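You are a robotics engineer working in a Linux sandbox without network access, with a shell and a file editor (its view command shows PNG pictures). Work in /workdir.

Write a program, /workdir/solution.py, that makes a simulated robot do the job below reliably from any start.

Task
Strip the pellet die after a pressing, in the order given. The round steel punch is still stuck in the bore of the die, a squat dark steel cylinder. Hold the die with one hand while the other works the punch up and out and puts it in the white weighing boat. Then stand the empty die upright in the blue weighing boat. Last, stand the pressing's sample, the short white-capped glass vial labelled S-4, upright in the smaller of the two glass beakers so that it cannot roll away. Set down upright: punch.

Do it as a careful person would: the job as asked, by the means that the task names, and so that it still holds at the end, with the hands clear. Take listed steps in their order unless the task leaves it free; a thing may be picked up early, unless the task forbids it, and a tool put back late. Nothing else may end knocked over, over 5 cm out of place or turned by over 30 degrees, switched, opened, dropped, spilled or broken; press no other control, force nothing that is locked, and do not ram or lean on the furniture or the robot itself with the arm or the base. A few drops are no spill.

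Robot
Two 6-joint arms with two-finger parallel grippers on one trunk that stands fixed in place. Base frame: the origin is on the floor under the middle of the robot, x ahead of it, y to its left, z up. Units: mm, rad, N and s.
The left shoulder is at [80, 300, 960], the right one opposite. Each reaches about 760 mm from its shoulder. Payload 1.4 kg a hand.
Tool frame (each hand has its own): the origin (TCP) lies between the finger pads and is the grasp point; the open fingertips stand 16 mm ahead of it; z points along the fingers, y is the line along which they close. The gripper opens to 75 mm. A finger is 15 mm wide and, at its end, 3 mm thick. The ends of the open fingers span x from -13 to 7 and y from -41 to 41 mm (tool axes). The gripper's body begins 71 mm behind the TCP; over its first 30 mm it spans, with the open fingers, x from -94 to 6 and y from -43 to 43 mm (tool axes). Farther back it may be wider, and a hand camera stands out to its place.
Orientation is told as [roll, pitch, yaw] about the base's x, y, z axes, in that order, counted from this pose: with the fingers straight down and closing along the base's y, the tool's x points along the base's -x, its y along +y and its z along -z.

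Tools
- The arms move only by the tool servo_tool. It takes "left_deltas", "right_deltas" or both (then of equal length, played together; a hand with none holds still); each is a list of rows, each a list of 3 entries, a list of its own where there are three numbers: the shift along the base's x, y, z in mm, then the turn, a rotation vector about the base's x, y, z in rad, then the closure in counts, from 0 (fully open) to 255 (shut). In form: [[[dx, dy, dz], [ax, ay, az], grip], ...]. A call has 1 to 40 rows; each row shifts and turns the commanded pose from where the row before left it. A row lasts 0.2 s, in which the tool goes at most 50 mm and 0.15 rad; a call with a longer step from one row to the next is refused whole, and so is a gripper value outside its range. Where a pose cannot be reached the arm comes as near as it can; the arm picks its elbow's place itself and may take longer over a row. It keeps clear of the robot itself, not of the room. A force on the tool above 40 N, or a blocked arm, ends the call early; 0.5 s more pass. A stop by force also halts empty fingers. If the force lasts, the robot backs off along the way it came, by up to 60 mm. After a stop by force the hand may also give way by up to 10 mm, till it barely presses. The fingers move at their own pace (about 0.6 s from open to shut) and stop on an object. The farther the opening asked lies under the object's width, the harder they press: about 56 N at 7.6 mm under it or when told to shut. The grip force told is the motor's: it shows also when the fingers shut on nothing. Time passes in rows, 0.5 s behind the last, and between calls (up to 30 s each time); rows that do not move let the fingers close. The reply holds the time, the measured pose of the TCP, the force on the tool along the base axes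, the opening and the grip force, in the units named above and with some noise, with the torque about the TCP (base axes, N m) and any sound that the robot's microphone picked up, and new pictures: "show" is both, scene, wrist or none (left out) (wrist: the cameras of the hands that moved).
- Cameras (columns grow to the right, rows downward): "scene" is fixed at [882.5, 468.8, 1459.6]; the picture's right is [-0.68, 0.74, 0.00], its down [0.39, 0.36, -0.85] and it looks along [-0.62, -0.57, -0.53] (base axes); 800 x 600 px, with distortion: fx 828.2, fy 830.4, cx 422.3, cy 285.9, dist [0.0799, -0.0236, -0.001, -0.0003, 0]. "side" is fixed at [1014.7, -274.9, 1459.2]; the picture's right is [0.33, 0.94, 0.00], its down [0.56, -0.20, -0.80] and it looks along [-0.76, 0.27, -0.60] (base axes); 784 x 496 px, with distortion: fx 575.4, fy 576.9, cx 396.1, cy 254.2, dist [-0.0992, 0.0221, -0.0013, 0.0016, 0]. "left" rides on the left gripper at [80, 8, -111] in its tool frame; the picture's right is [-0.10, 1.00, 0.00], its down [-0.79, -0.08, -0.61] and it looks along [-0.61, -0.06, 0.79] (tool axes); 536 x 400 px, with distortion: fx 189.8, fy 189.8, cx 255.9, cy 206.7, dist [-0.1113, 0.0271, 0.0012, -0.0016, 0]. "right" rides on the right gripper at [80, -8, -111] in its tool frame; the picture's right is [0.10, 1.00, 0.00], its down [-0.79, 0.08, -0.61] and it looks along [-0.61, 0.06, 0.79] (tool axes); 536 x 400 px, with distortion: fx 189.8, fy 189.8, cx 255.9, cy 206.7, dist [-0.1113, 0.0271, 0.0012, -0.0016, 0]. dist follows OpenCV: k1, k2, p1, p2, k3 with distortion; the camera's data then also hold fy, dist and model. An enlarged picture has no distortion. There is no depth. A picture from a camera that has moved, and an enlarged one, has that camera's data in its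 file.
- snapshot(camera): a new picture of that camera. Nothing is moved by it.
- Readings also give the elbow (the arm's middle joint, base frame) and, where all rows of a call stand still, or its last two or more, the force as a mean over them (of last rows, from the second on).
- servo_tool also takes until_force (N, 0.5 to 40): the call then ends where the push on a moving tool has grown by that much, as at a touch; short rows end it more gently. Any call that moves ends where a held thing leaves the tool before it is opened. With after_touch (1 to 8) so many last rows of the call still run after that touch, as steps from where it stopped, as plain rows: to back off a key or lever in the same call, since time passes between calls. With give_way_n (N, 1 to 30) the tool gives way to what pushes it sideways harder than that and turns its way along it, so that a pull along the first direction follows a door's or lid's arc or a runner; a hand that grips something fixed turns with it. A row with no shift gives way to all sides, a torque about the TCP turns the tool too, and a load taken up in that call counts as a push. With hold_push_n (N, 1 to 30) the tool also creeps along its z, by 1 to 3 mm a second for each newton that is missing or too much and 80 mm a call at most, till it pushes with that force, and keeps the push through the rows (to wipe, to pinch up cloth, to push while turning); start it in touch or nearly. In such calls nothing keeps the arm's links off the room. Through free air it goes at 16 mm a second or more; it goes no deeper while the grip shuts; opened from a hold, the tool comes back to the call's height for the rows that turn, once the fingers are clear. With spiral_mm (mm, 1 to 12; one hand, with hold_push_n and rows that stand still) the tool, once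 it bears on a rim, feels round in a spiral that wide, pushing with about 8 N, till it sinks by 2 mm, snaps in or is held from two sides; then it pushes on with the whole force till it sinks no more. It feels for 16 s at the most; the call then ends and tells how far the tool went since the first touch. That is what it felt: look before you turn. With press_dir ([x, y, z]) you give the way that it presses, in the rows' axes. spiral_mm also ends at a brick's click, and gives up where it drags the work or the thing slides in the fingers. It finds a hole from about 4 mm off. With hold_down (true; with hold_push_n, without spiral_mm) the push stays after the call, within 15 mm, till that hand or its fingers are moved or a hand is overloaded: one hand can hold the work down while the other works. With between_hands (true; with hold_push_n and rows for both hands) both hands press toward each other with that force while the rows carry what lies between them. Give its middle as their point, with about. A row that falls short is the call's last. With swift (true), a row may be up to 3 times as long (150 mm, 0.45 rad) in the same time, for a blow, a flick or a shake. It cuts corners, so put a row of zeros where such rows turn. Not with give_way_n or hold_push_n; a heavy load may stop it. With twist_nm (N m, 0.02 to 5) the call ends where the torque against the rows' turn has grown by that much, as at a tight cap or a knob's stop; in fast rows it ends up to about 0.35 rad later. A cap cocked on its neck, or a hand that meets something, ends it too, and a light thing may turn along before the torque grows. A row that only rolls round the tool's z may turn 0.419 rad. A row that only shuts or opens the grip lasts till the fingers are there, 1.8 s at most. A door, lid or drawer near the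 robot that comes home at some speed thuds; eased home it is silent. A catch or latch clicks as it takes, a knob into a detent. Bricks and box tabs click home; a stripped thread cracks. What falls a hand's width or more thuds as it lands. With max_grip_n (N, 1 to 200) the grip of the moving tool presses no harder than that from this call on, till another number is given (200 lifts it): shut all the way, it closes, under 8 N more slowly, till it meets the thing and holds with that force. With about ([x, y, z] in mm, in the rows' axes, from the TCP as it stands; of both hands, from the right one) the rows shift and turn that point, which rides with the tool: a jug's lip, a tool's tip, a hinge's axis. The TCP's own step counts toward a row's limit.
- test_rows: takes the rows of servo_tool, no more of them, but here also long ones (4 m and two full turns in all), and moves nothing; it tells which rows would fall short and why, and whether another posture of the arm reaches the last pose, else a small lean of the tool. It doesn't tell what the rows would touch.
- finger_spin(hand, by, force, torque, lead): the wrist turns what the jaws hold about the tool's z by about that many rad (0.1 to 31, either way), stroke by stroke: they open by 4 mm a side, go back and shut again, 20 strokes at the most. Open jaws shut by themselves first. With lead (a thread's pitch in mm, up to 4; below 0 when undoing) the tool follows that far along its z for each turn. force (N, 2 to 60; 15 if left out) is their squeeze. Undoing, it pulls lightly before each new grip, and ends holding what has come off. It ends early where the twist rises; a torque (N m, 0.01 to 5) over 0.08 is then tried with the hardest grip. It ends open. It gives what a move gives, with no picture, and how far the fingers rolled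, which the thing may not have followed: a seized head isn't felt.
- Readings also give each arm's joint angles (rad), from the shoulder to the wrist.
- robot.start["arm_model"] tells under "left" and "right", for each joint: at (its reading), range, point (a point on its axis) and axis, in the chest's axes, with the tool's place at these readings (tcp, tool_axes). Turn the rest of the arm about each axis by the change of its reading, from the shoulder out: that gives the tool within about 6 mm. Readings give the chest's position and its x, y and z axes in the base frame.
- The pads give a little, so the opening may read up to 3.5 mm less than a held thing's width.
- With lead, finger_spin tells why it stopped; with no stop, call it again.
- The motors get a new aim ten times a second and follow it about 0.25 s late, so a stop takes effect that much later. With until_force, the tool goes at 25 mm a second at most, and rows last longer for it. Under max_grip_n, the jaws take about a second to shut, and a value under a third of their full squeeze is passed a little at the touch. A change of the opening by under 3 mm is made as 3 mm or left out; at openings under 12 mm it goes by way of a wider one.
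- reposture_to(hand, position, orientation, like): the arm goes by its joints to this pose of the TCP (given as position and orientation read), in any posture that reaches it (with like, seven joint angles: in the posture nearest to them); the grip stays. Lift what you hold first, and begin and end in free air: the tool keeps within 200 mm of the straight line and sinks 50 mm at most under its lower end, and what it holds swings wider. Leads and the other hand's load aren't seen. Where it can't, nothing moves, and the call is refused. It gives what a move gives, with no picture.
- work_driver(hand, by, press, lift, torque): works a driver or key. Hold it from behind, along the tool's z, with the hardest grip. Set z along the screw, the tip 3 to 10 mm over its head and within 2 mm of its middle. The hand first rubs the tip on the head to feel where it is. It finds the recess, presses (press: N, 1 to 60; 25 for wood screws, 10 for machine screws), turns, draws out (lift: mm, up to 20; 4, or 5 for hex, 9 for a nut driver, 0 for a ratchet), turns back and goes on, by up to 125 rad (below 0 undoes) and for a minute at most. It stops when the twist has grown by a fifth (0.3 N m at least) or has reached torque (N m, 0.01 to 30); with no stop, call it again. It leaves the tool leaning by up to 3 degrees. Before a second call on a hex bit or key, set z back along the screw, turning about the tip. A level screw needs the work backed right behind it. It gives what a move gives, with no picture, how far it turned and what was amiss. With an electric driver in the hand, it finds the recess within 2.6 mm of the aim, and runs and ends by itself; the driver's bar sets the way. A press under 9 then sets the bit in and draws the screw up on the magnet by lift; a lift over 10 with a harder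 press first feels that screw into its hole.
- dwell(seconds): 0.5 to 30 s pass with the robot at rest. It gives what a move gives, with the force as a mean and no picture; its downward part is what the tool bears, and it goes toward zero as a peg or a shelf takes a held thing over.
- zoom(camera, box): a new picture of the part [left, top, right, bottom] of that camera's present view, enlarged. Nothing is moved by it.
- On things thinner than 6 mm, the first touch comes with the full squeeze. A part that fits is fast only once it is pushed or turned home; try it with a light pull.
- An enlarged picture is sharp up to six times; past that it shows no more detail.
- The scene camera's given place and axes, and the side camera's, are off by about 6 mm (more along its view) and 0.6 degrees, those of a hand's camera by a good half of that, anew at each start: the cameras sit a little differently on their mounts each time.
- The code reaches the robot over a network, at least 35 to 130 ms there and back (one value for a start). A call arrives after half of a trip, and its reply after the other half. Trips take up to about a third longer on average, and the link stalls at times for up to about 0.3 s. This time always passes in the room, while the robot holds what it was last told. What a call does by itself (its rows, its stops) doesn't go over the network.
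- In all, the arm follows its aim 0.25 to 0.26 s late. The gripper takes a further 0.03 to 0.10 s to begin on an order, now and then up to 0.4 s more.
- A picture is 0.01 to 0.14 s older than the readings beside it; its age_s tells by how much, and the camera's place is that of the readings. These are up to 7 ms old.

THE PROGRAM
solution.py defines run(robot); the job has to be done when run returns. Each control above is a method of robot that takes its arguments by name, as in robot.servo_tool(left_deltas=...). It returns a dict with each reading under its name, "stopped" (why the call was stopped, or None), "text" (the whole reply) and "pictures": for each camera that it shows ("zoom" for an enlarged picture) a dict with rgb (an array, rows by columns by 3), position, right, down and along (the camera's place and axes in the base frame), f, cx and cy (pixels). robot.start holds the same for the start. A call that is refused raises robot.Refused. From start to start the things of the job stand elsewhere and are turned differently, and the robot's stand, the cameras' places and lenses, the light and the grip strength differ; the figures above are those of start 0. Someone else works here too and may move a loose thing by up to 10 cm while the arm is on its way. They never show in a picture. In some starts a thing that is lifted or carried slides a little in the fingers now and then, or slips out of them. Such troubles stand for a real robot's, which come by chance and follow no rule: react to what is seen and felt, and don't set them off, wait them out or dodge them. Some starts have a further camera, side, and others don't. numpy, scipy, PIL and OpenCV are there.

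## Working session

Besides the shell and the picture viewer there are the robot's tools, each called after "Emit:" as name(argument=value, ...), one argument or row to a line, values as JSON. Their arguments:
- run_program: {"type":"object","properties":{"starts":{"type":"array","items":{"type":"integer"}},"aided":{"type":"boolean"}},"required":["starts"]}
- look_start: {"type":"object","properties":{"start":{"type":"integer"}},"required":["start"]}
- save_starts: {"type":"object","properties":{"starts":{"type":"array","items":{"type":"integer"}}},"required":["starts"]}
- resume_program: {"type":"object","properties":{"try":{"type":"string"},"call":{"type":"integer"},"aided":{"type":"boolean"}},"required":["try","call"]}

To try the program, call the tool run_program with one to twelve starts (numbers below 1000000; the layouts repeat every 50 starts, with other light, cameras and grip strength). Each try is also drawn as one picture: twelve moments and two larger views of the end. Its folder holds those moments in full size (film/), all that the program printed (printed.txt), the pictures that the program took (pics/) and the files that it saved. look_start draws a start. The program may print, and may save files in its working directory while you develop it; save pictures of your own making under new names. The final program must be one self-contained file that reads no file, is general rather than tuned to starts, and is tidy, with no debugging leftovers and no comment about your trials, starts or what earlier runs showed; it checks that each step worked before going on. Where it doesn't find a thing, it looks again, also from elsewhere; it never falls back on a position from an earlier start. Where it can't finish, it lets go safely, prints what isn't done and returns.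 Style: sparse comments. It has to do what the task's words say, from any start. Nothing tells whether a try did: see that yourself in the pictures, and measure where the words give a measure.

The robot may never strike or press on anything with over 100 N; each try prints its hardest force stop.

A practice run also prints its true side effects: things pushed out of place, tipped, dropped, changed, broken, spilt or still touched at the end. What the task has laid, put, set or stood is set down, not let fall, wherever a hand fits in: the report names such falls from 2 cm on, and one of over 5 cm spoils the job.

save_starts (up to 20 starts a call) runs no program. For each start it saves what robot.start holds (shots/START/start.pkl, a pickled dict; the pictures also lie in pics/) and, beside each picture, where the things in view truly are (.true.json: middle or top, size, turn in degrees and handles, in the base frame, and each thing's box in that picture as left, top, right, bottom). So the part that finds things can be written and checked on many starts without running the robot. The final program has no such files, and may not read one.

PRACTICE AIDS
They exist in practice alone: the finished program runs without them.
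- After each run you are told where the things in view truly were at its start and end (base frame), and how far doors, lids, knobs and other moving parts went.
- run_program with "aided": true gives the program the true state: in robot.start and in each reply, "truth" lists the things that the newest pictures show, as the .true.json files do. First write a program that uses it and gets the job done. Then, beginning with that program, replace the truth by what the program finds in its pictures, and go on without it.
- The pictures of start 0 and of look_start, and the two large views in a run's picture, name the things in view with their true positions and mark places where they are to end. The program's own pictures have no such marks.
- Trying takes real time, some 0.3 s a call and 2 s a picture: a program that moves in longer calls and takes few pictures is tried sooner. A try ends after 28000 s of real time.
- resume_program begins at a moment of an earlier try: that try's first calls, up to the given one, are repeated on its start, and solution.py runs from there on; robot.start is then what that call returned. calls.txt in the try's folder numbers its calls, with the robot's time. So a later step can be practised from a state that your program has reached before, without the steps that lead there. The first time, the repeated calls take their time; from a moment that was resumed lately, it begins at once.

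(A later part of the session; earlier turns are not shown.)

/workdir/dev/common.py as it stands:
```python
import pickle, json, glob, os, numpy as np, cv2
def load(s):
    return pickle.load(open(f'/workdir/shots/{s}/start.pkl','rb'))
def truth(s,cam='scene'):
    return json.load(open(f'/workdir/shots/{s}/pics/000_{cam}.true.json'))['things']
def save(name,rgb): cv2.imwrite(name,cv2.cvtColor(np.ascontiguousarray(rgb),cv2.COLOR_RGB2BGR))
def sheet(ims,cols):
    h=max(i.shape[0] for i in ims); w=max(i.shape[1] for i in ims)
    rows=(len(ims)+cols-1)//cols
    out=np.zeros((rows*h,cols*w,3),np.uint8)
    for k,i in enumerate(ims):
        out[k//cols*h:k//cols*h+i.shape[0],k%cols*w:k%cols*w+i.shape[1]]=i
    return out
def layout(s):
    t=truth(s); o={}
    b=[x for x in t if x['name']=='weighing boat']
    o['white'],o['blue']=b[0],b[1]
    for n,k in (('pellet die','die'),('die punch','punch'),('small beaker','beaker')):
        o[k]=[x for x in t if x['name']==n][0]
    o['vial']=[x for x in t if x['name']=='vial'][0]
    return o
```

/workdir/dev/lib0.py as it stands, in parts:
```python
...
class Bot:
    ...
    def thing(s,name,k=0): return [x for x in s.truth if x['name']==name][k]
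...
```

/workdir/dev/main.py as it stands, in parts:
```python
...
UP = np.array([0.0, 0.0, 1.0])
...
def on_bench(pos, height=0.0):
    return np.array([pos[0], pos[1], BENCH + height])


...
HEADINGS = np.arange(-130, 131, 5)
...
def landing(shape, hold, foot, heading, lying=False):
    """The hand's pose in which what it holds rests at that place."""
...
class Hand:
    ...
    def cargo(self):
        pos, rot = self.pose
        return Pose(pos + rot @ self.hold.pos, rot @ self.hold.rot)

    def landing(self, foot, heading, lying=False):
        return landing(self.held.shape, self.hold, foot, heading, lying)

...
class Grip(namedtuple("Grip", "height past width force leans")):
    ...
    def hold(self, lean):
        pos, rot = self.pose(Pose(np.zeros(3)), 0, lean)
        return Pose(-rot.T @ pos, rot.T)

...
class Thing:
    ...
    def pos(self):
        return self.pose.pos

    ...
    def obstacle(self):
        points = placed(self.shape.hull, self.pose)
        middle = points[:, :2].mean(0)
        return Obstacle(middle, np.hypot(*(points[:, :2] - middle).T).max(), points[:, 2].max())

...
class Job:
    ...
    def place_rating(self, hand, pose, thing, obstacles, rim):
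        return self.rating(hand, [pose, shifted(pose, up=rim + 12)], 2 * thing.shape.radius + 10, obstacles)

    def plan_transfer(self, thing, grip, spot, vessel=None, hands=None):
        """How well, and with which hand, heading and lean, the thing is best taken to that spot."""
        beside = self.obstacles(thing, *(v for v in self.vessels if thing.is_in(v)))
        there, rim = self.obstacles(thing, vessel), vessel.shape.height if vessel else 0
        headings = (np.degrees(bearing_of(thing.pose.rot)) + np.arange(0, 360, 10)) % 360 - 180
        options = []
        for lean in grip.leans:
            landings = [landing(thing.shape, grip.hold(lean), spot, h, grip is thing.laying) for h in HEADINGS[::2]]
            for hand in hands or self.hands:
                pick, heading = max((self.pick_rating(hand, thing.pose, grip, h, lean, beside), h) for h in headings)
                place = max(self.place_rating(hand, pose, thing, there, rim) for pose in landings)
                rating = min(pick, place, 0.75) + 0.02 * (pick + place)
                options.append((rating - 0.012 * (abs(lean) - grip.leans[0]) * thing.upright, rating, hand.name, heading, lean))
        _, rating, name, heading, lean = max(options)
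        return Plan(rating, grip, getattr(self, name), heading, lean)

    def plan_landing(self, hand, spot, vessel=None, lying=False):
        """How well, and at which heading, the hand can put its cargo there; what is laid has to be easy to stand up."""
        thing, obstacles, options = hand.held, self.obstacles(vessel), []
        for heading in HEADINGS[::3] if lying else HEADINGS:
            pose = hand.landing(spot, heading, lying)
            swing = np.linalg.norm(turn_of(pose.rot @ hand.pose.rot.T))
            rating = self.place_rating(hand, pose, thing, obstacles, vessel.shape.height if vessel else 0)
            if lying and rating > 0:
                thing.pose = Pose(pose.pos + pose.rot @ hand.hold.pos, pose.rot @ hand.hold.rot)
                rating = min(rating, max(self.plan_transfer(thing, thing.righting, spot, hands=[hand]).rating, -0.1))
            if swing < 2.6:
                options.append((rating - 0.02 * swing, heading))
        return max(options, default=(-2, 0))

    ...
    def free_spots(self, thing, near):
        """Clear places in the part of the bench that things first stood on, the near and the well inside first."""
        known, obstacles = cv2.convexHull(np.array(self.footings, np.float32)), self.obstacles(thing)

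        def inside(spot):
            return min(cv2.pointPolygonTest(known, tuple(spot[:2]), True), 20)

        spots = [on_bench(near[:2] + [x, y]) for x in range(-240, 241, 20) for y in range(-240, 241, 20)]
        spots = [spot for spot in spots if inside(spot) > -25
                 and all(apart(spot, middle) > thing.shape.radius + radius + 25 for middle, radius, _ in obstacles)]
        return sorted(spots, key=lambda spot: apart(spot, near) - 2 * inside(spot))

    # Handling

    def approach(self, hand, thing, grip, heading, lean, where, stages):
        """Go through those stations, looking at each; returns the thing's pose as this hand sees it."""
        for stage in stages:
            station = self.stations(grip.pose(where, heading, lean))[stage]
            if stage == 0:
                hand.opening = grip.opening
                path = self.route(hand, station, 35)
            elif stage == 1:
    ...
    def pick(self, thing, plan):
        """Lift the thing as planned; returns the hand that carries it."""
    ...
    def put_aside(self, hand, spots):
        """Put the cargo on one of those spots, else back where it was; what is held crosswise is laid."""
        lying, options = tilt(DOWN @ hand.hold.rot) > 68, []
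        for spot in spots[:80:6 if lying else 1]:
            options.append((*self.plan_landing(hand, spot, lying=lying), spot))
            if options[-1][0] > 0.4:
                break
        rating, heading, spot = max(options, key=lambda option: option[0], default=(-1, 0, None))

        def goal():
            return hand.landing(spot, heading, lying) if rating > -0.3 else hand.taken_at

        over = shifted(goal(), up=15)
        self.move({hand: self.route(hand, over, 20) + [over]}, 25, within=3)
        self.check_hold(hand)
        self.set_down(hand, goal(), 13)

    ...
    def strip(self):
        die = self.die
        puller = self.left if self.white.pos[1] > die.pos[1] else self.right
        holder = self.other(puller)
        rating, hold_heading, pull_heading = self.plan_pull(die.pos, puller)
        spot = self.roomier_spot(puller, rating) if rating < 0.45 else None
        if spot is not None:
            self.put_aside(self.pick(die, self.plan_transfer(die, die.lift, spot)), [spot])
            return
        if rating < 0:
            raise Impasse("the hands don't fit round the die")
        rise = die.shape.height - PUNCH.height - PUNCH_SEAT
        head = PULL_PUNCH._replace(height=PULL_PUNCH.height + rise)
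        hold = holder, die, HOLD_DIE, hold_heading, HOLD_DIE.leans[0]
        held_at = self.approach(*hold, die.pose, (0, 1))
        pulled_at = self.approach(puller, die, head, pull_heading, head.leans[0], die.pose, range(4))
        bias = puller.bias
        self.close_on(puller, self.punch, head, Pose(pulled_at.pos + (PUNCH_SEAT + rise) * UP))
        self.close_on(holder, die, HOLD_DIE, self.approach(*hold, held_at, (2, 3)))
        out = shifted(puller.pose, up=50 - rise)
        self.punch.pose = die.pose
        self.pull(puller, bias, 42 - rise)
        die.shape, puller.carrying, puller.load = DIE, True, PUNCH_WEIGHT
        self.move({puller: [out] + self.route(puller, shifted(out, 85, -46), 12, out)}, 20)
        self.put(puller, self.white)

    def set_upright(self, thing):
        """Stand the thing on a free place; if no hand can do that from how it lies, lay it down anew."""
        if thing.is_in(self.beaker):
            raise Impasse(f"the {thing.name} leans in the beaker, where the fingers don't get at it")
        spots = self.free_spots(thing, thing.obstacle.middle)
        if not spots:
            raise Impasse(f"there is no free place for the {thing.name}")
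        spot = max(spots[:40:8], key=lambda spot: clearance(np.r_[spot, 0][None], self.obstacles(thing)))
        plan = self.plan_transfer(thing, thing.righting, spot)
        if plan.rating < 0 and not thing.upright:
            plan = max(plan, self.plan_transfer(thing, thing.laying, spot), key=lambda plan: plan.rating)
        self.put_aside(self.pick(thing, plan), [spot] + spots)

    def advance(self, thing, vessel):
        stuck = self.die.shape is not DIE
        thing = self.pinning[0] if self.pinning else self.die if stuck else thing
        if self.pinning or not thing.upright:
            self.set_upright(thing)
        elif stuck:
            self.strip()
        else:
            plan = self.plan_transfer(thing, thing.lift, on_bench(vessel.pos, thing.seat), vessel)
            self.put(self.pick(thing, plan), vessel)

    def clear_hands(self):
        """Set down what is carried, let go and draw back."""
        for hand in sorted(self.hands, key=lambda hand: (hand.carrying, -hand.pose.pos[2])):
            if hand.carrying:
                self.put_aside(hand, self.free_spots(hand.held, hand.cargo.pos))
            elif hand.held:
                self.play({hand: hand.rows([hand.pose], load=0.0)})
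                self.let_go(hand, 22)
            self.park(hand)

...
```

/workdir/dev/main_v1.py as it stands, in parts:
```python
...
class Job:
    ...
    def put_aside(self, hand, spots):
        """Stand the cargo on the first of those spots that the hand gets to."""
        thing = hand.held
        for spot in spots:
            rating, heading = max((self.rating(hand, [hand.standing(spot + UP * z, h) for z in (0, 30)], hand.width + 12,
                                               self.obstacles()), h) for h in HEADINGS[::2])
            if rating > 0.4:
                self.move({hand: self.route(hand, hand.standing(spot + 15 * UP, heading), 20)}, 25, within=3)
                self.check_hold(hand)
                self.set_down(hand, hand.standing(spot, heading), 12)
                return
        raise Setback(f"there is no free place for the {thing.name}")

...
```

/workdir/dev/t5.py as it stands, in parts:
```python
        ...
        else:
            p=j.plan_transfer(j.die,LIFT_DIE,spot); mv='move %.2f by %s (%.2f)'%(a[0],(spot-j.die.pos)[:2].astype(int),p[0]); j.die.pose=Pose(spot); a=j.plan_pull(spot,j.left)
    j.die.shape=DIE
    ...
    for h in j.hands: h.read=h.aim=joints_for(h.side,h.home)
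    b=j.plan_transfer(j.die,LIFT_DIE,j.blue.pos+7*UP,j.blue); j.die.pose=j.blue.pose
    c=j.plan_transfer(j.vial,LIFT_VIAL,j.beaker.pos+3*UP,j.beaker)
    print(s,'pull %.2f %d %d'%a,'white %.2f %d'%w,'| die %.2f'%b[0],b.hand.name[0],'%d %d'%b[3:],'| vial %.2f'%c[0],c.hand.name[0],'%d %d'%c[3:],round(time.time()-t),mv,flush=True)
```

```bash
cd /workdir/dev; python - <<'E'
s=open('main.py').read()
def rep(a,b,n=1):
    global s
    assert s.count(a)==n,(a,s.count(a)); s=s.replace(a,b)
rep('''    def plan_transfer(self, thing, grip, spot, vessel=None, hands=None):
        """How well, and with which hand, heading and lean, the thing is best taken to that spot."""''',
'''    def plan_transfer(self, thing, grip, spots, vessel=None, hands=None):
        """How well, and with which hand, heading and lean, the thing is best taken to one of those spots."""''')
rep('''            landings = [landing(thing.shape, grip.hold(lean), spot, h, grip is thing.laying) for h in HEADINGS[::2]]
''','''            hold = grip.hold(lean)
            landings = [landing(thing.shape, hold, spot, h, grip is thing.laying) for spot in spots for h in HEADINGS[::2]]
''')
rep('''                place = max(self.place_rating(hand, pose, thing, there, rim) for pose in landings)
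''','''                place = max(self.place_rating(hand, pose, thing, there, rim) for pose in landings) if pick > -1 else pick
''')
rep('''                rating = min(rating, max(self.plan_transfer(thing, thing.righting, spot, hands=[hand]).rating, -0.1))
''','''                righting = self.plan_transfer(thing, thing.righting, self.handy_spots(hand, thing)[::2], hands=[hand])
                rating = min(rating, max(righting.rating, righting.rating / 20))
''')
rep("HEADINGS[::3] if lying","HEADINGS[::4] if lying")
rep("for spot in spots[:80:6 if lying else 1]:","for spot in spots:")
rep('''        known, obstacles = cv2.convexHull(np.array(self.footings, np.float32)), self.obstacles(thing)
''','''        front = min(x for x, _ in self.footings) + 25
        known = cv2.convexHull(np.array(self.footings + [(front, y) for _, y in self.footings], np.float32))
        obstacles = self.obstacles(thing)
''')
rep('''    # Handling
''','''    def handy_spots(self, hand, thing):
        """A few clear places, from beside the thing to where this hand turns most freely."""
        middle = hand.cargo.pos[:2] if hand.carrying else thing.obstacle.middle
        lists = [self.free_spots(thing, middle + share * (hand.home.pos[:2] - middle)) for share in (0, 0.4, 0.8)]
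        return [spot for spots in lists for spot in spots[:13:12]]

    # Handling
''')
a=s.index("        spots = self.free_spots(thing, thing.obstacle.middle)")
b=s.index("    def advance(")
s=s[:a]+'''        plans = []
        for grip in (thing.righting, thing.laying):
            plans += [self.plan_transfer(thing, grip, self.handy_spots(hand, thing), hands=[hand]) for hand in self.hands]
            plan = max(plans, key=lambda plan: plan.rating)
            if plan.rating > 0 or thing.upright:
                break
        spots = self.handy_spots(plan.hand, thing)
        self.put_aside(self.pick(thing, plan), spots)

'''+s[b:]
rep("self.plan_transfer(die, die.lift, spot)","self.plan_transfer(die, die.lift, [spot])")
rep("self.plan_transfer(thing, thing.lift, on_bench(vessel.pos, thing.seat), vessel)","self.plan_transfer(thing, thing.lift, [on_bench(vessel.pos, thing.seat)], vessel)")
rep("self.put_aside(hand, self.free_spots(hand.held, hand.cargo.pos))","self.put_aside(hand, self.handy_spots(hand, hand.held))")
rep("place = max(self.place_rating(hand, pose, thing, there, rim) for pose in landings) if pick > -1 else pick",
    "place = max((self.place_rating(hand, pose, thing, there, rim) for pose in landings if pick > -1), default=-2)")
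open('main.py','w').write(s)
s=open('t5.py').read()
s=s.replace("LIFT_DIE,spot)","LIFT_DIE,[spot])").replace("j.blue.pos+7*UP,j.blue","[j.blue.pos+7*UP],j.blue").replace("j.beaker.pos+3*UP,j.beaker","[j.beaker.pos+3*UP],j.beaker")
open('t5.py','w').write(s)
E
(timeout 570 python t13.py 7,3 punch > o0.txt 2>&1 &  timeout 570 python t13.py 1 punch,vial >o1.txt 2>&1; wait); cat o0.txt o1.txt
```

```text
{'die': [500.0, 50.0], 'white': [548.0, 224.0], 'blue': [637.0, 90.0], 'vial': [460.0, -150.0], 'beaker': [562.0, -231.0]}
punch [460. 130.] Ll110:0.79>Rl65:0.31(11) Rl65:0.10(0) Rl-45:0.79(0) Rl-40:0.79(1) Rl65:0.46(1) Ll110:0.79>Rr-40:0.79(8) Ll-120:0.79>Rl65:0.27(4)
punch [560. 130.] Ll120:0.76>Rl65:0.53(10) Lr140:0.53>Lr-80:0.62>Rl-40:0.75(21) Rl-55:0.39(0) Rl-55:0.64(1) Rr-40:0.51(1) Ll120:0.79>Rl65:0.19(8) Lr-120:0.78>Lr-100:0.68>Lr-80:0.69>Rl-40:0.75(19)
punch [450. 300.] Ll110:0.79>Rl65:0.57(5) Ll110:0.79>Rl65:0.57(14) Rl60:0.79(0) Rl-40:0.79(0) Rl60:0.79(1) Ll110:0.79>Rl65:0.16(8) Ll130:0.79>Rr-55:0.23(7)
punch [530. -50.] Lr120:0.79>Lr120:0.33>Lr-110:0.44>Rr-55:0.35(21) Lr110:0.49>Lr100:0.46>Rr-55:0.35(22) Rl-50:0.69(0) Rr-50:0.79(1) Rr-45:0.39(0) Ll130:0.44>Rl65:0.10(8) Ll-120:0.79>Rl65:0.57(3)
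{'die': [400.0, -50.0], 'white': [473.0, 207.0], 'blue': [481.0, -59.0], 'vial': [360.0, -250.0], 'beaker': [473.0, -164.0]}
punch [360.  30.] Ll110:0.79>Rl65:0.54(5) Rl65:0.53(0) Rl-45:0.79(0) Rl-45:0.79(1) Rr-55:0.37(0) Rr-55:0.32(0) Ll-120:0.79>Rl65:0.49(7)
punch [460.  30.] Ll120:0.79>Rr-55:0.74(9) Rl65:0.22(0) Rl-45:0.79(0) Rl-55:0.63(0) Rr-55:0.23(1) Ll110:0.79>Rl65:0.46(8) Ll-120:0.79>Rl50:0.63(7)
punch [350. 200.] Ll100:0.79>Rr-40:0.79(6) Rl65:0.54(0) Rl-55:0.79(1) Rl-55:0.79(1) Rr-40:0.79(1) Rr60:0.36(1) Lr-120:0.79>Rl-40:0.79(5)
punch [ 430. -150.] Lr130:0.79>Rl-40:0.79(13) Lr140:-0.28>Rr65:0.03(8) Rl-50:0.59(1) Rr-50:0.79(1) Rr-35:-0.02(1) Ll140:0.39>Rr-40:0.75(10) Ll-120:0.66>Rl60:0.78(6)
{'die': [500.0, 0.0], 'white': [579.0, 235.0], 'blue': [596.0, -118.0], 'vial': [460.0, -200.0], 'beaker': [573.0, -339.0]}
punch [460.  80.] Ll110:0.79>Rr-40:0.58(14) Rl65:0.21(0) Rl-50:0.79(0) Rl-55:0.79(1) Rl65:0.38(1) Ll110:0.79>Rr-40:0.73(10) Ll-120:0.79>Rl65:0.09(6)
punch [560.  80.] Ll120:0.79>Rl65:0.45(13) Lr140:0.52>Lr140:0.01>Rl-55:0.14(15) Rl-50:0.79(0) Rl-55:0.64(0) Rr-45:0.70(0) Ll130:0.79>Rl65:0.34(10) Ll-120:0.79>Rl65:0.09(4)
punch [450. 250.] Ll100:0.79>Rr-40:0.71(5) Lr140:0.79>Ll100:0.67>Rl65:0.56(13) Rl-50:0.79(1) Rl-40:0.79(0) Rl60:0.79(1) Ll110:0.79>Rr-40:0.59(10) Lr-120:0.79>Lr90:0.78>Rr65:0.57(8)
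punch [ 530. -100.] Lr130:0.79>Rr65:0.57(11) Lr110:-0.04>Rr65:0.26(16) Rl-45:0.61(1) Rr-40:0.79(0) Rr-35:0.15(0) Ll130:0.45>Rl65:0.38(11) Ll-120:0.79>Ll-90:0.79>Rl60:0.58(12)
vial [460.  80.] Ll110:0.79>Rl60:0.29(14) Rl60:0.14(0) Rl-50:0.79(0) Rl-50:0.79(0) Rr-50:0.49(0) Ll110:0.79>Rr-40:0.68(15) Ll-120:0.79>Rr-40:0.79(7)
vial [560.  80.] Ll120:0.79>Rl60:0.29(13) Lr140:0.49>Lr90:0.75>Rl-40:0.79(19) Rl-50:0.79(0) Rl-50:0.78(1) Rr-40:0.44(1) Ll130:0.79>Rl60:0.15(11) Ll-120:0.79>Rr-40:0.79(6)
vial [450. 250.] Ll100:0.79>Rl60:0.62(22) Ll120:0.79>Rl60:0.26(16) Rl-50:0.79(1) Rl-40:0.79(0) Rl60:0.79(1) Ll110:0.79>Rr-40:0.45(18) Lr-120:0.79>Ll140:0.78>Ll-90:0.74>Rl-40:0.63(22)
vial [ 530. -100.] Lr130:0.79>Rr60:0.18(14) Lr120:-0.01>Rr60:0.26(16) Rl-40:0.47(1) Rr-40:0.79(1) Rr-45:-0.02(2) Ll130:0.44>Rl60:0.15(12) Ll-120:0.79>Rr-45:0.76(5)
```

```bash
cd /workdir/dev; (python t5.py 0 20 > o0.txt 2>&1 & python t5.py 20 40 > o1.txt 2>&1; wait); cat o0.txt o1.txt | awk '{ if ($0 ~ /move|NO SPOT|Error/ || $3<0.5) print}'; cat o0.txt o1.txt | awk '{print $7, $11, $17}' | sort | uniq -c | sort -k1,1nr | tail -12
```

```text
0 pull 0.87 55 -105 white 0.97 -20 | die 0.79 r 30 35 | vial 0.79 r 10 20 2 move 0.25 by [-20 -40] (0.79)
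2 pull 0.90 80 -80 white 0.98 -25 | die 0.79 r 40 30 | vial 0.79 r 10 40 1 move 0.12 by [-40  20] (0.79)
8 pull 0.81 60 -100 white 0.97 -20 | die 0.79 l -40 45 | vial 0.79 r 10 32 2 move 0.23 by [-20 -40] (0.79)
16 pull 0.91 80 -85 white 0.97 -5 | die 0.79 l -30 35 | vial 0.79 r 20 28 2 move 0.32 by [-20  40] (0.79)
17 pull 0.90 65 -95 white 0.97 -10 | die 0.79 l -40 35 | vial 0.79 r 20 20 2 move 0.33 by [-20  20] (0.79)
18 pull 0.90 65 -95 white 0.97 -5 | die 0.79 r 30 55 | vial 0.79 r 10 24 1 move 0.25 by [ 0 40] (0.79)
26 pull 0.84 80 -80 white 0.98 -25 | die 0.79 l -40 45 | vial 0.79 r 10 36 2 move 0.38 by [  40 -100] (0.79)
30 pull 0.89 70 -90 white 0.97 -10 | die 0.71 r 40 45 | vial 0.79 r 10 28 2 move -0.19 by [ 0 80] (0.79)
34 pull 0.66 80 -75 white 0.98 -20 | die 0.79 l -40 40 | vial 0.79 r 20 40 2 move 0.12 by [-60 -80] (0.79)
38 pull 0.60 85 -70 white 0.98 -10 | die 0.75 r 50 55 | vial 0.79 r 20 32 2 move -0.12 by [-40  60] (0.79)
     11 0.97 0.79 0.79
      8 0.98 0.79 0.79
      6 0.95 0.79 0.79
      3 0.94 0.79 0.79
      3 0.96 0.79 0.79
      2 0.93 0.79 0.79
      2 0.97 0.73 0.79
      1 0.94 0.79 0.78
      1 0.97 0.71 0.79
      1 0.97 0.74 0.79
      1 0.97 0.76 0.79
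      1 0.98 0.75 0.79
```

Emit:
run_program(
  starts=[206,207,208,209],
  aided=true,
)

```text
start 206: the program ran to its end; ended at 639 s after 493 calls; force stops 1, the hardest at 43 N; side effects: vial in3 tipped; picture: runs/018_start206/film.png
truly, at the start (base frame, mm): pellet die middle [450.0, 0.0, 880.0], turned -90.0 degrees; die punch middle [450.0, 0.0, 893.0], turned -90.0 degrees; weighing boat middle [513.0, 180.0, 870.0], turned -166.0 degrees; weighing boat middle [598.0, -71.0, 870.0], turned 36.0 degrees; vial middle [410.0, -200.0, 890.0], turned -90.0 degrees; small beaker middle [534.0, -336.0, 898.0], turned -96.0 degrees; vial cap middle [410.0, -200.0, 917.0], turned -90.0 degrees; stirring rod middle [630.0, -350.0, 863.0], turned -88.0 degrees; teaspoon middle [640.0, 230.0, 867.0], turned -86.0 degrees; tall vial middle [650.0, 450.0, 908.0], turned -90.0 degrees; vial cap middle [650.0, 450.0, 953.0], turned -90.0 degrees; pellet press power button middle [730.0, -405.0, 955.0], slid to -0.0 (shut 0.0, open 2.0); balance tare button middle [752.0, 200.0, 917.0], slid to -0.0 (shut 0.0, open 2.0); pellet press release button middle [757.0, -405.0, 976.0], slid to -0.0 (shut 0.0, open 2.0); vortex mixer middle [717.0, -570.0, 897.0], turned -90.0 degrees; pellet press start button middle [785.0, -405.0, 998.0], slid to -0.0 (shut 0.0, open 2.0)
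truly, at the end (base frame, mm): pellet die middle [598.0, -72.0, 887.0], turned -104.0 degrees; die punch middle [514.0, 183.0, 889.0], turned -51.0 degrees; weighing boat middle [515.0, 183.0, 870.0], turned -166.0 degrees; weighing boat middle [598.0, -72.0, 870.0], turned 36.0 degrees; vial middle [448.0, -284.0, 874.0], turned -155.0 degrees; small beaker middle [534.0, -336.0, 898.0], turned -96.0 degrees; vial cap middle [448.0, -257.0, 872.0], turned -155.0 degrees; vial cap middle [650.0, 450.0, 953.0], turned -90.0 degrees; stirring rod middle [630.0, -350.0, 863.0], turned -88.0 degrees; tall vial middle [650.0, 450.0, 908.0], turned -90.0 degrees; teaspoon middle [640.0, 230.0, 867.0], turned -86.0 degrees; pellet press power button middle [730.0, -405.0, 955.0], slid to -0.0 (shut 0.0, open 2.0); pellet press release button middle [757.0, -405.0, 976.0], slid to -0.0 (shut 0.0, open 2.0)
truly, parts that move: pellet press power button slides from 0 (shut) to 2 (open) mm: -0 at the start, -0 to -0 on the way, -0 at the end; balance tare button slides from 0 (shut) to 2 (open) mm: -0 at the start, -0 to -0 on the way, -0 at the end; pellet press release button slides from 0 (shut) to 2 (open) mm: -0 at the start, -0 to -0 on the way, -0 at the end; pellet press start button slides from 0 (shut) to 2 (open) mm: -0 at the start, -0 to -0 on the way, -0 at the end; balance right door slides from 0 (shut) to 150 (open) mm: 0 at the start, 0 to 0 on the way, 0 at the end; pellet press guard door turns from 0 (shut) to 115 (open) degrees: 0 at the start, 0 to 0 on the way, 0 at the end; mixer cup slides from 0 (shut) to 3 (open) mm: -0 at the start, -0 to -0 on the way, -0 at the end
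Setback: the punch left the fingers.
Setback: the vial left the fingers.
Setback: stopped in row 3 (left hand): the force on the tool passed its limit at 43 N (the readings are from after the stop); the commanded pose is now the measured one.
Setback: the left hand doesn't get to its place.
Setback: the left hand doesn't get to its place.
Setback: the left hand doesn't get to its place.
Setback: the left hand doesn't get to its place.
Setback: the left hand doesn't get to its place.
Setback: the left hand doesn't get to its place.
Setback: the left hand doesn't get to its place.
Setback: the left hand doesn't get to its place.
Setback: the left hand doesn't get to its place.
Setback: the left hand doesn't get to its place.
Setback: the left hand doesn't get to its place.
Setback: the left hand doesn't get to its place.
Stopped because too many setbacks. Not done: vial into the small beaker.

start 207: the program ran to its end; ended at 236 s after 232 calls; force stops 0; side effects: none; picture: runs/018_start207/film.png
truly, at the start (base frame, mm): pellet die middle [500.0, 50.0, 880.0], turned -90.0 degrees; die punch middle [500.0, 50.0, 893.0], turned -90.0 degrees; weighing boat middle [548.0, 224.0, 870.0], turned -41.0 degrees; weighing boat middle [637.0, 90.0, 870.0], turned -33.0 degrees; vial middle [460.0, -150.0, 890.0], turned -90.0 degrees; small beaker middle [562.0, -231.0, 898.0], turned 27.0 degrees; vial cap middle [460.0, -150.0, 917.0], turned -90.0 degrees; stirring rod middle [680.0, -300.0, 863.0], turned -88.0 degrees; teaspoon middle [690.0, 280.0, 867.0], turned -86.0 degrees; tall vial middle [700.0, 500.0, 908.0], turned -90.0 degrees; vial cap middle [700.0, 500.0, 953.0], turned -90.0 degrees; pellet press power button middle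 [780.0, -355.0, 955.0], slid to -0.0 (shut 0.0, open 2.0); top bench unit drawer middle [650.0, -550.0, 688.0], slid to 0.0 (shut 0.0, open 475.0); balance tare button middle [802.0, 250.0, 917.0], slid to -0.0 (shut 0.0, open 2.0); pellet press release button middle [807.0, -355.0, 976.0], slid to -0.0 (shut 0.0, open 2.0); vortex mixer middle [767.0, -520.0, 897.0], turned -90.0 degrees
truly, at the end (base frame, mm): pellet die middle [660.0, 102.0, 887.0], turned -84.0 degrees; die punch middle [548.0, 225.0, 889.0], turned -80.0 degrees; weighing boat middle [548.0, 224.0, 870.0], turned -41.0 degrees; weighing boat middle [660.0, 102.0, 870.0], turned -52.0 degrees; vial middle [565.0, -230.0, 893.0], turned -91.0 degrees; small beaker middle [562.0, -231.0, 898.0], turned 27.0 degrees; vial cap middle [565.0, -230.0, 920.0], turned -91.0 degrees; stirring rod middle [680.0, -300.0, 863.0], turned -88.0 degrees; teaspoon middle [690.0, 280.0, 867.0], turned -86.0 degrees; vial cap middle [700.0, 500.0, 953.0], turned -90.0 degrees; tall vial middle [700.0, 500.0, 908.0], turned -90.0 degrees
truly, parts that move: pellet press power button slides from 0 (shut) to 2 (open) mm: -0 at the start, -0 to -0 on the way, -0 at the end; top bench unit drawer slides from 0 (shut) to 475 (open) mm: 0 at the start, 0 to 0 on the way, 0 at the end; balance tare button slides from 0 (shut) to 2 (open) mm: -0 at the start, -0 to -0 on the way, -0 at the end; pellet press release button slides from 0 (shut) to 2 (open) mm: -0 at the start, -0 to -0 on the way, -0 at the end; pellet press guard door turns from 0 (shut) to 115 (open) degrees: 0 at the start, 0 to 0 on the way, 0 at the end; balance right door slides from 0 (shut) to 150 (open) mm: 0 at the start, 0 to 0 on the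 way, 0 at the end; pellet press start button slides from 0 (shut) to 2 (open) mm: -0 at the start, -0 to -0 on the way, -0 at the end; mixer cup slides from 0 (shut) to 3 (open) mm: -0 at the start, -0 to -0 on the way, -0 at the end
Setback: the punch left the fingers.
Setback: the die left the fingers.
Setback: the vial left the fingers.
Done: the punch, the die and the vial stand in their places.

start 208: the program ran to its end; ended at 369 s after 244 calls; force stops 0; side effects: none; picture: runs/018_start208/film.png
truly, at the start (base frame, mm): pellet die middle [500.0, 0.0, 880.0], turned -90.0 degrees; die punch middle [500.0, 0.0, 893.0], turned -90.0 degrees; weighing boat middle [452.0, 165.0, 870.0], turned -139.0 degrees; weighing boat middle [624.0, 80.0, 870.0], turned 54.0 degrees; vial middle [460.0, -200.0, 890.0], turned -90.0 degrees; small beaker middle [551.0, -177.0, 898.0], turned -121.0 degrees; vial cap middle [460.0, -200.0, 917.0], turned -90.0 degrees; stirring rod middle [680.0, -350.0, 863.0], turned -88.0 degrees; teaspoon middle [690.0, 230.0, 867.0], turned -86.0 degrees; tall vial middle [700.0, 450.0, 908.0], turned -90.0 degrees; vial cap middle [700.0, 450.0, 953.0], turned -90.0 degrees; pellet press power button middle [780.0, -405.0, 955.0], slid to -0.0 (shut 0.0, open 2.0); balance tare button middle [802.0, 200.0, 917.0], slid to -0.0 (shut 0.0, open 2.0); pellet press release button middle [807.0, -405.0, 976.0], slid to -0.0 (shut 0.0, open 2.0); top bench unit drawer middle [650.0, -600.0, 688.0], slid to 0.0 (shut 0.0, open 475.0); tall vial middle [700.0, 627.0, 911.0], turned -80.0 degrees
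truly, at the end (base frame, mm): pellet die middle [516.0, 60.0, 880.0], turned -90.0 degrees; die punch middle [524.0, 61.0, 923.0], turned -90.0 degrees; weighing boat middle [452.0, 165.0, 870.0], turned -139.0 degrees; weighing boat middle [624.0, 80.0, 870.0], turned 54.0 degrees; vial middle [460.0, -200.0, 890.0], turned -90.0 degrees; small beaker middle [551.0, -177.0, 898.0], turned -121.0 degrees; vial cap middle [460.0, -200.0, 917.0], turned -90.0 degrees; stirring rod middle [680.0, -350.0, 863.0], turned -88.0 degrees; vial cap middle [700.0, 450.0, 953.0], turned -90.0 degrees; tall vial middle [700.0, 450.0, 908.0], turned -90.0 degrees; teaspoon middle [690.0, 230.0, 867.0], turned -86.0 degrees
truly, parts that move: pellet press power button slides from 0 (shut) to 2 (open) mm: -0 at the start, -0 to -0 on the way, -0 at the end; balance tare button slides from 0 (shut) to 2 (open) mm: -0 at the start, -0 to -0 on the way, -0 at the end; pellet press release button slides from 0 (shut) to 2 (open) mm: -0 at the start, -0 to -0 on the way, -0 at the end; top bench unit drawer slides from 0 (shut) to 475 (open) mm: 0 at the start, 0 to 0 on the way, 0 at the end; balance right door slides from 0 (shut) to 150 (open) mm: 0 at the start, 0 to 0 on the way, 0 at the end; pellet press guard door turns from 0 (shut) to 115 (open) degrees: 0 at the start, 0 to 0 on the way, 0 at the end; pellet press start button slides from 0 (shut) to 2 (open) mm: -0 at the start, -0 to -0 on the way, -0 at the end
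Setback: the punch left the fingers.
Setback: the punch isn't where it was.
Stopped because the punch isn't to be seen. Not done: punch into the white boat, die into the blue boat, vial into the small beaker.

start 209: the program ran to its end; ended at 1299 s after 811 calls; force stops 0; side effects: vial in3/cap tipped; vial in3/cap on the floor; vial in3 broken; boat was pushed out of place; vial in3/cap was pushed out of place; vial in3/cap was dropped, not set down; picture: runs/018_start209/film.png
truly, at the start (base frame, mm): pellet die middle [450.0, 0.0, 880.0], turned -90.0 degrees; die punch middle [450.0, 0.0, 893.0], turned -90.0 degrees; weighing boat middle [394.0, 175.0, 870.0], turned 106.0 degrees; weighing boat middle [588.0, -74.0, 870.0], turned 144.0 degrees; vial middle [410.0, -200.0, 890.0], turned -90.0 degrees; small beaker middle [489.0, -332.0, 898.0], turned -161.0 degrees; vial cap middle [410.0, -200.0, 917.0], turned -90.0 degrees; teaspoon middle [640.0, 230.0, 867.0], turned -86.0 degrees; tall vial middle [650.0, 450.0, 908.0], turned -90.0 degrees; vial cap middle [650.0, 450.0, 953.0], turned -90.0 degrees; stirring rod middle [630.0, -350.0, 863.0], turned -88.0 degrees; balance tare button middle [752.0, 200.0, 917.0], slid to -0.0 (shut 0.0, open 2.0); tall vial middle [650.0, 627.0, 911.0], turned -80.0 degrees; vial cap middle [650.0, 627.0, 956.0], turned -80.0 degrees; vial middle [650.0, 658.0, 893.0], turned -88.0 degrees; vial cap middle [650.0, 658.0, 920.0], turned -88.0 degrees
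truly, at the end (base frame, mm): pellet die middle [584.0, -75.0, 887.0], turned -87.0 degrees; die punch middle [387.0, 111.0, 889.0], turned 172.0 degrees; weighing boat middle [388.0, 108.0, 870.0], turned 65.0 degrees; weighing boat middle [584.0, -75.0, 870.0], turned 138.0 degrees; small beaker middle [489.0, -332.0, 898.0], turned -161.0 degrees; vial cap middle [650.0, 450.0, 953.0], turned -90.0 degrees; stirring rod middle [630.0, -350.0, 863.0], turned -88.0 degrees; tall vial middle [650.0, 450.0, 908.0], turned -90.0 degrees; teaspoon middle [640.0, 230.0, 867.0], turned -86.0 degrees; pellet press power button middle [730.0, -405.0, 955.0], slid to -0.0 (shut 0.0, open 2.0); pellet press release button middle [757.0, -405.0, 976.0], slid to -0.0 (shut 0.0, open 2.0); vial cap middle [650.0, 627.0, 956.0], turned -80.0 degrees
truly, parts that move: balance tare button slides from 0 (shut) to 2 (open) mm: -0 at the start, -0 to -0 on the way, -0 at the end; pellet press power button slides from 0 (shut) to 2 (open) mm: -0 at the start, -0 to -0 on the way, -0 at the end; pellet press release button slides from 0 (shut) to 2 (open) mm: -0 at the start, -0 to -0 on the way, -0 at the end; pellet press guard door turns from 0 (shut) to 115 (open) degrees: 0 at the start, 0 to 0 on the way, 0 at the end; pellet press start button slides from 0 (shut) to 2 (open) mm: -0 at the start, -0 to -0 on the way, -0 at the end; pellet press ram slides from 0 (shut) to 10 (open) mm: -0 at the start, -0 to -0 on the way, -0 at the end; balance right door slides from 0 (shut) to 150 (open) mm: 0 at the start, 0 to 0 on the way, 0 at the end; balance sliding lid slides from 0 (shut) to 150 (open) mm: 0 at the start, 0 to 0 on the way, 0 at the end
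Setback: the punch left the fingers.
Setback: the die left the fingers.
Setback: the vial left the fingers.
Setback: the vial isn't where it was.
Setback: the left hand doesn't get to its place.
Setback: stopped in row 9 (left hand): the arm was blocked (hand on something outside); the commanded pose is now the measured one.
Setback: stopped in row 10 (left hand): the arm was blocked (hand on something outside); the commanded pose is now the measured one.
Setback: the left hand doesn't get to its place.
Stopped because no hand has room and reach to move the vial. Not done: vial into the small beaker.
```

```bash
cd /workdir; ./lg 018_start206 | awk '/FAULT/{f=1} f' | grep -vE 'plan_transfer|! (advance|set_upright|strip)' | sed -E 's/take_stock.*\| (vial.*)/stock \1/' | head -48 | cut -c1-190
```

```text
 56.8 #58 FAULT ('punch', 'look', 45) cargo [479.2 134. 896. ]
 65.4 #60 ! put the punch left the fingers
 76.2 #73 study[28] scene punch [470.9 130.3 876.7] axis [0.97, -0.23, 0.08] 0.75 | true [488. 110. 876.] tilt 86
 76.2 #73 stock vial [ 416.6 -185.4 859. ] | punch [470.1 129.4 874. ] TILT 85
 76.2 #73 > set_upright punch
 76.2 #73 > approach left punch -3 110 [0, 1, 2, 3]
 92.1 #85 arrived [-0.9 -0.5 -0.8] shift [-8.9 8.4 -0. ] err [ 0.2 -0.3 -0.5 -2.8 -0.5 1.7]
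 95.2 #89 check_hold left hold [13. -0.1 3.9] swing -109.8 side -0.3 w 28.1
 95.2 #89 > put_aside left
114.5 #93 check_hold left hold [13.2 -0.1 3.6] swing -109.8 side -0.5 w 28.1
123.9 #103 MOVE off left [ 0.1 -0.2 -45.2] calls 1 q [ -32.4 41.6 59.9 87.4 21.9 -105.4]
127.3 #104 MOVE off left [-11.6 25.8 39.5] calls 1 q [ 5.7 -31.8 114.7 47.2 4.9 6.4]
127.3 #110 stock vial [ 416.5 -185.4 859. ] | punch [422.9 84.9 874.1] TILT 85
127.3 #110 > set_upright punch
127.3 #110 > approach left punch 61 65 [0, 1, 2, 3]
146.4 #127 MOVE off left [0.8 0.2 2. ] calls 6 q [-10.9 31.8 91.9 53.4 -22.8 -82.2]
146.4 #127 arrived [0.8 0.2 2. ] shift [-8.1 11. -0. ] err [ 0.1 -0.2 -0.4 -3. 0.7 1.5]
152.0 #133 check_hold left hold [42. 0.5 32.1] swing -65.2 side -0.2 w 33.2
152.0 #133 > put_aside left
160.1 #138 check_hold left hold [42. 0.8 32.2] swing -65.2 side -0.7 w 33.2
166.2 #143 MOVE off left [-13.4 6.9 8.2] calls 1 q [-25.2 -5.3 136.5 -12.7 -0.9 -2.3]
168.9 #144 MOVE off left [-30.4 8.3 16.2] calls 1 q [ 9.2 -26.3 109.4 60.2 -7.2 4. ]
168.9 #150 stock vial [ 416.5 -185.4 859. ] | punch [452.6 118.2 860. ]
168.9 #150 > approach left punch -20 30 [0, 1, 2, 3]
185.6 #167 arrived [-1. 1.1 -0.9] shift [-8. 6.7 -0. ] err [-0. 0. -0.5 -2.7 0.5 1.3]
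188.7 #171 check_hold left hold [24.6 -0.3 52. ] swing -29.7 side 0.2 w 33.0
188.7 #171 > put left white boat
190.2 #174 check_hold left hold [24.6 -0.2 51.9] swing -29.6 side 0.3 w 33.0
194.9 #179 check_hold left hold [24.5 -0.3 52. ] swing -29.5 side 0.4 w 33.0
201.9 #185 MOVE off left [-15.5 3.9 -8.5] calls 1 q [-13.5 25.9 78.8 50.4 -0.9 0.3]
204.7 #186 MOVE off left [-7. 8.2 57.1] calls 1 q [ 7.5 -17.4 93.8 67.5 -5. 4.9]
204.7 #192 stock vial [ 416.6 -185.4 859. ] | punch [521.3 196.5 863. ]
204.7 #192 > approach right die 40 40 [0, 1, 2, 3]
216.1 #201 arrived [-0.5 0.7 -0.6] shift [ 9.7 15.6 -0. ] err [ 0.2 0.2 -0.1 1.2 -0.9 0.3]
222.0 #207 check_hold right hold [22.5 -0.3 32.1] swing -39.9 side 0.3 w 51.5
222.0 #207 > put right blue boat
224.0 #210 check_hold right hold [22.6 -0.3 31.9] swing -40.0 side 0.4 w 51.5
227.3 #213 check_hold right hold [22.7 -0.3 31.9] swing -40.0 side 0.4 w 51.5
232.8 #219 MOVE off right [-1.7 -1.4 -2.1] calls 6 q [22.4 44.6 64.7 29.7 2.4 -2. ]
242.9 #230 stock vial [ 416.7 -185.2 859. ] | punch [521.4 196.5 863. ]
242.9 #230 > approach right vial 20 24 [0, 1, 2, 3]
252.7 #239 arrived [ 0.1 -0. 0.1] shift [15.7 17.3 0. ] err [ 0.3 0.2 0.1 1.8 -0.9 0.5]
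255.8 #242 check_hold right hold [23.7 0.7 65.6] swing -23.9 side -0.4 w 23.6
255.8 #242 > put right small beaker
257.9 #244 FAULT ('vial', 'look', 45) cargo [ 485. -264.6 875.9]
267.0 #246 ! put the vial left the fingers
269.2 #254 study[90] scene vial [ 453.6 -264.9 928.5] axis [-0.0, 0.0, -1.0] 0.63 | true [ 444. -285. 893.] tilt 180
269.2 #255 study[91] side vial [ 452. -280.9 927.9] axis [-0.0, 0.0, -1.0] 0.58 | true [ 444. -285. 893.] tilt 180
```

View /workdir/runs/018_start206/film.png

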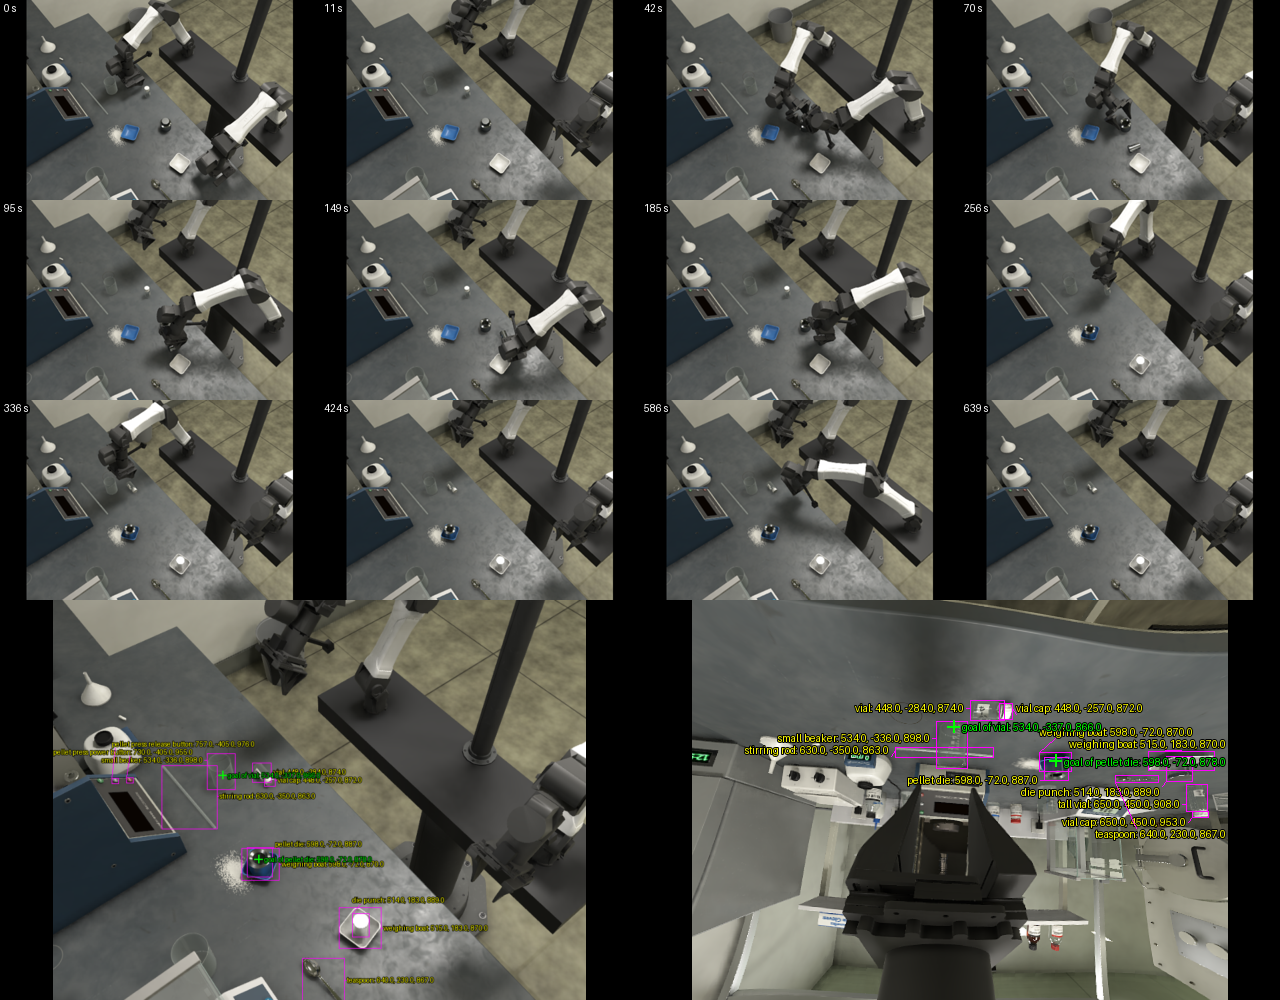

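```bash
cd /workdir; ./lg 018_start206 | awk '/FAULT ..vial/{f=1} f' | grep -vE '! (advance|set_upright|strip)' | sed -E 's/take_stock.*\| (vial.*)/stock \1/; s/\[\[.*\]\]//; s/\(\[.*\]\) =/=/' | head -50 | cut -c1-170
```

```text
257.9 #244 FAULT ('vial', 'look', 45) cargo [ 485. -264.6 875.9]
267.0 #246 ! put the vial left the fingers
269.2 #254 study[90] scene vial [ 453.6 -264.9 928.5] axis [-0.0, 0.0, -1.0] 0.63 | true [ 444. -285. 893.] tilt 180
269.2 #255 study[91] side vial [ 452. -280.9 927.9] axis [-0.0, 0.0, -1.0] 0.58 | true [ 444. -285. 893.] tilt 180
269.2 #255 > from_above right 120
275.6 #257 study[92] right vial [ 452.6 -268.2 926.2] axis [0.0, 0.0, -1.0] 0.73 | true [ 444. -285. 893.] tilt 180
279.2 #259 stock vial [ 454.2 -268. 923. ] TILT 179 | punch [521.5 196.6 863. ]
279.2 #259 > set_upright vial
279.2 #259 plan_transfer vial g38 = (-2.08 g38 left 159.27 -60) 
279.2 #259 plan_transfer vial g38 = (-6.18 g38 right -40.73 65) 
279.2 #259 plan_transfer vial g24 = (0.56 g24 left 169.27 -120) 
279.2 #259 plan_transfer vial g24 = (0.79 g24 right -0.73 130) 
279.2 #259 > approach right vial 0 130 [0, 1, 2, 3]
295.1 #271 arrived [-0.3 -0.2 0.4] shift [14. 16.9 0. ] err [ 0.2 0.2 0.2 1.2 -0.1 0.4]
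298.1 #274 check_hold right hold [13. -0.4 -1.8] swing -129.7 side 0.3 w 26.4
298.1 #274 > put_aside right
298.1 #274 plan_transfer vial g38 = (0.30 g38 right 10.00 60) 
298.1 #274 plan_transfer vial g38 = (-0.75 g38 right 20.00 60) 
298.1 #274 plan_transfer vial g38 = (-2.07 g38 right 30.00 65) 
298.1 #274 plan_transfer vial g38 = (-2.12 g38 right 20.00 65) 
298.1 #274 plan_transfer vial g38 = (-2.96 g38 right -120.00 -65) 
298.1 #274 plan_transfer vial g38 = (-3.07 g38 right -10.00 65) 
298.1 #274 plan_transfer vial g38 = (-2.12 g38 right -50.00 65) 
298.1 #274 plan_transfer vial g38 = (-2.07 g38 right -30.00 65) 
298.1 #274 plan_transfer vial g38 = (-0.74 g38 right -20.00 60) 
298.1 #274 plan_transfer vial g38 = (0.30 g38 right -10.00 60) 
298.1 #274 plan_transfer vial g38 = (0.30 g38 right 10.00 60) 
298.1 #274 plan_transfer vial g38 = (-0.74 g38 right 20.00 60) 
298.1 #274 plan_transfer vial g38 = (-2.09 g38 right 30.00 60) 
298.1 #274 plan_transfer vial g38 = (-2.13 g38 right 40.00 65) 
298.1 #274 plan_transfer vial g38 = (-3.08 g38 right 10.00 65) 
298.1 #274 plan_transfer vial g38 = (-3.03 g38 right -10.00 65) 
298.1 #274 plan_transfer vial g38 = (-2.15 g38 right -40.00 60) 
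298.1 #274 plan_transfer vial g38 = (-2.07 g38 right -30.00 65) 
298.1 #274 plan_transfer vial g38 = (0.02 g38 right -10.00 60) 
298.1 #274 plan_transfer vial g38 = (0.30 g38 right 0.00 60) 
298.1 #274 plan_transfer vial g38 = (0.30 g38 right 10.00 60) 
298.1 #274 plan_transfer vial g38 = (-0.75 g38 right 20.00 60) 
298.1 #274 plan_transfer vial g38 = (-2.07 g38 right 30.00 65) 
298.1 #274 plan_transfer vial g38 = (-2.10 g38 right 60.00 65) 
298.1 #274 plan_transfer vial g38 = (-2.95 g38 right -120.00 -65) 
298.1 #274 plan_transfer vial g38 = (-3.08 g38 right -10.00 65) 
298.1 #274 plan_transfer vial g38 = (-2.13 g38 right -50.00 65) 
298.1 #274 plan_transfer vial g38 = (-2.07 g38 right -30.00 65) 
298.1 #274 plan_transfer vial g38 = (-0.74 g38 right -20.00 60) 
298.1 #274 plan_transfer vial g38 = (0.30 g38 right -10.00 60) 
298.1 #274 plan_transfer vial g38 = (-2.06 g38 right -170.00 -65) 
298.1 #274 plan_transfer vial g38 = (-2.07 g38 right 30.00 65) 
298.1 #274 plan_transfer vial g38 = (-2.09 g38 right 50.00 65) 
298.1 #274 plan_transfer vial g38 = (-2.96 g38 right 20.00 65) 
```

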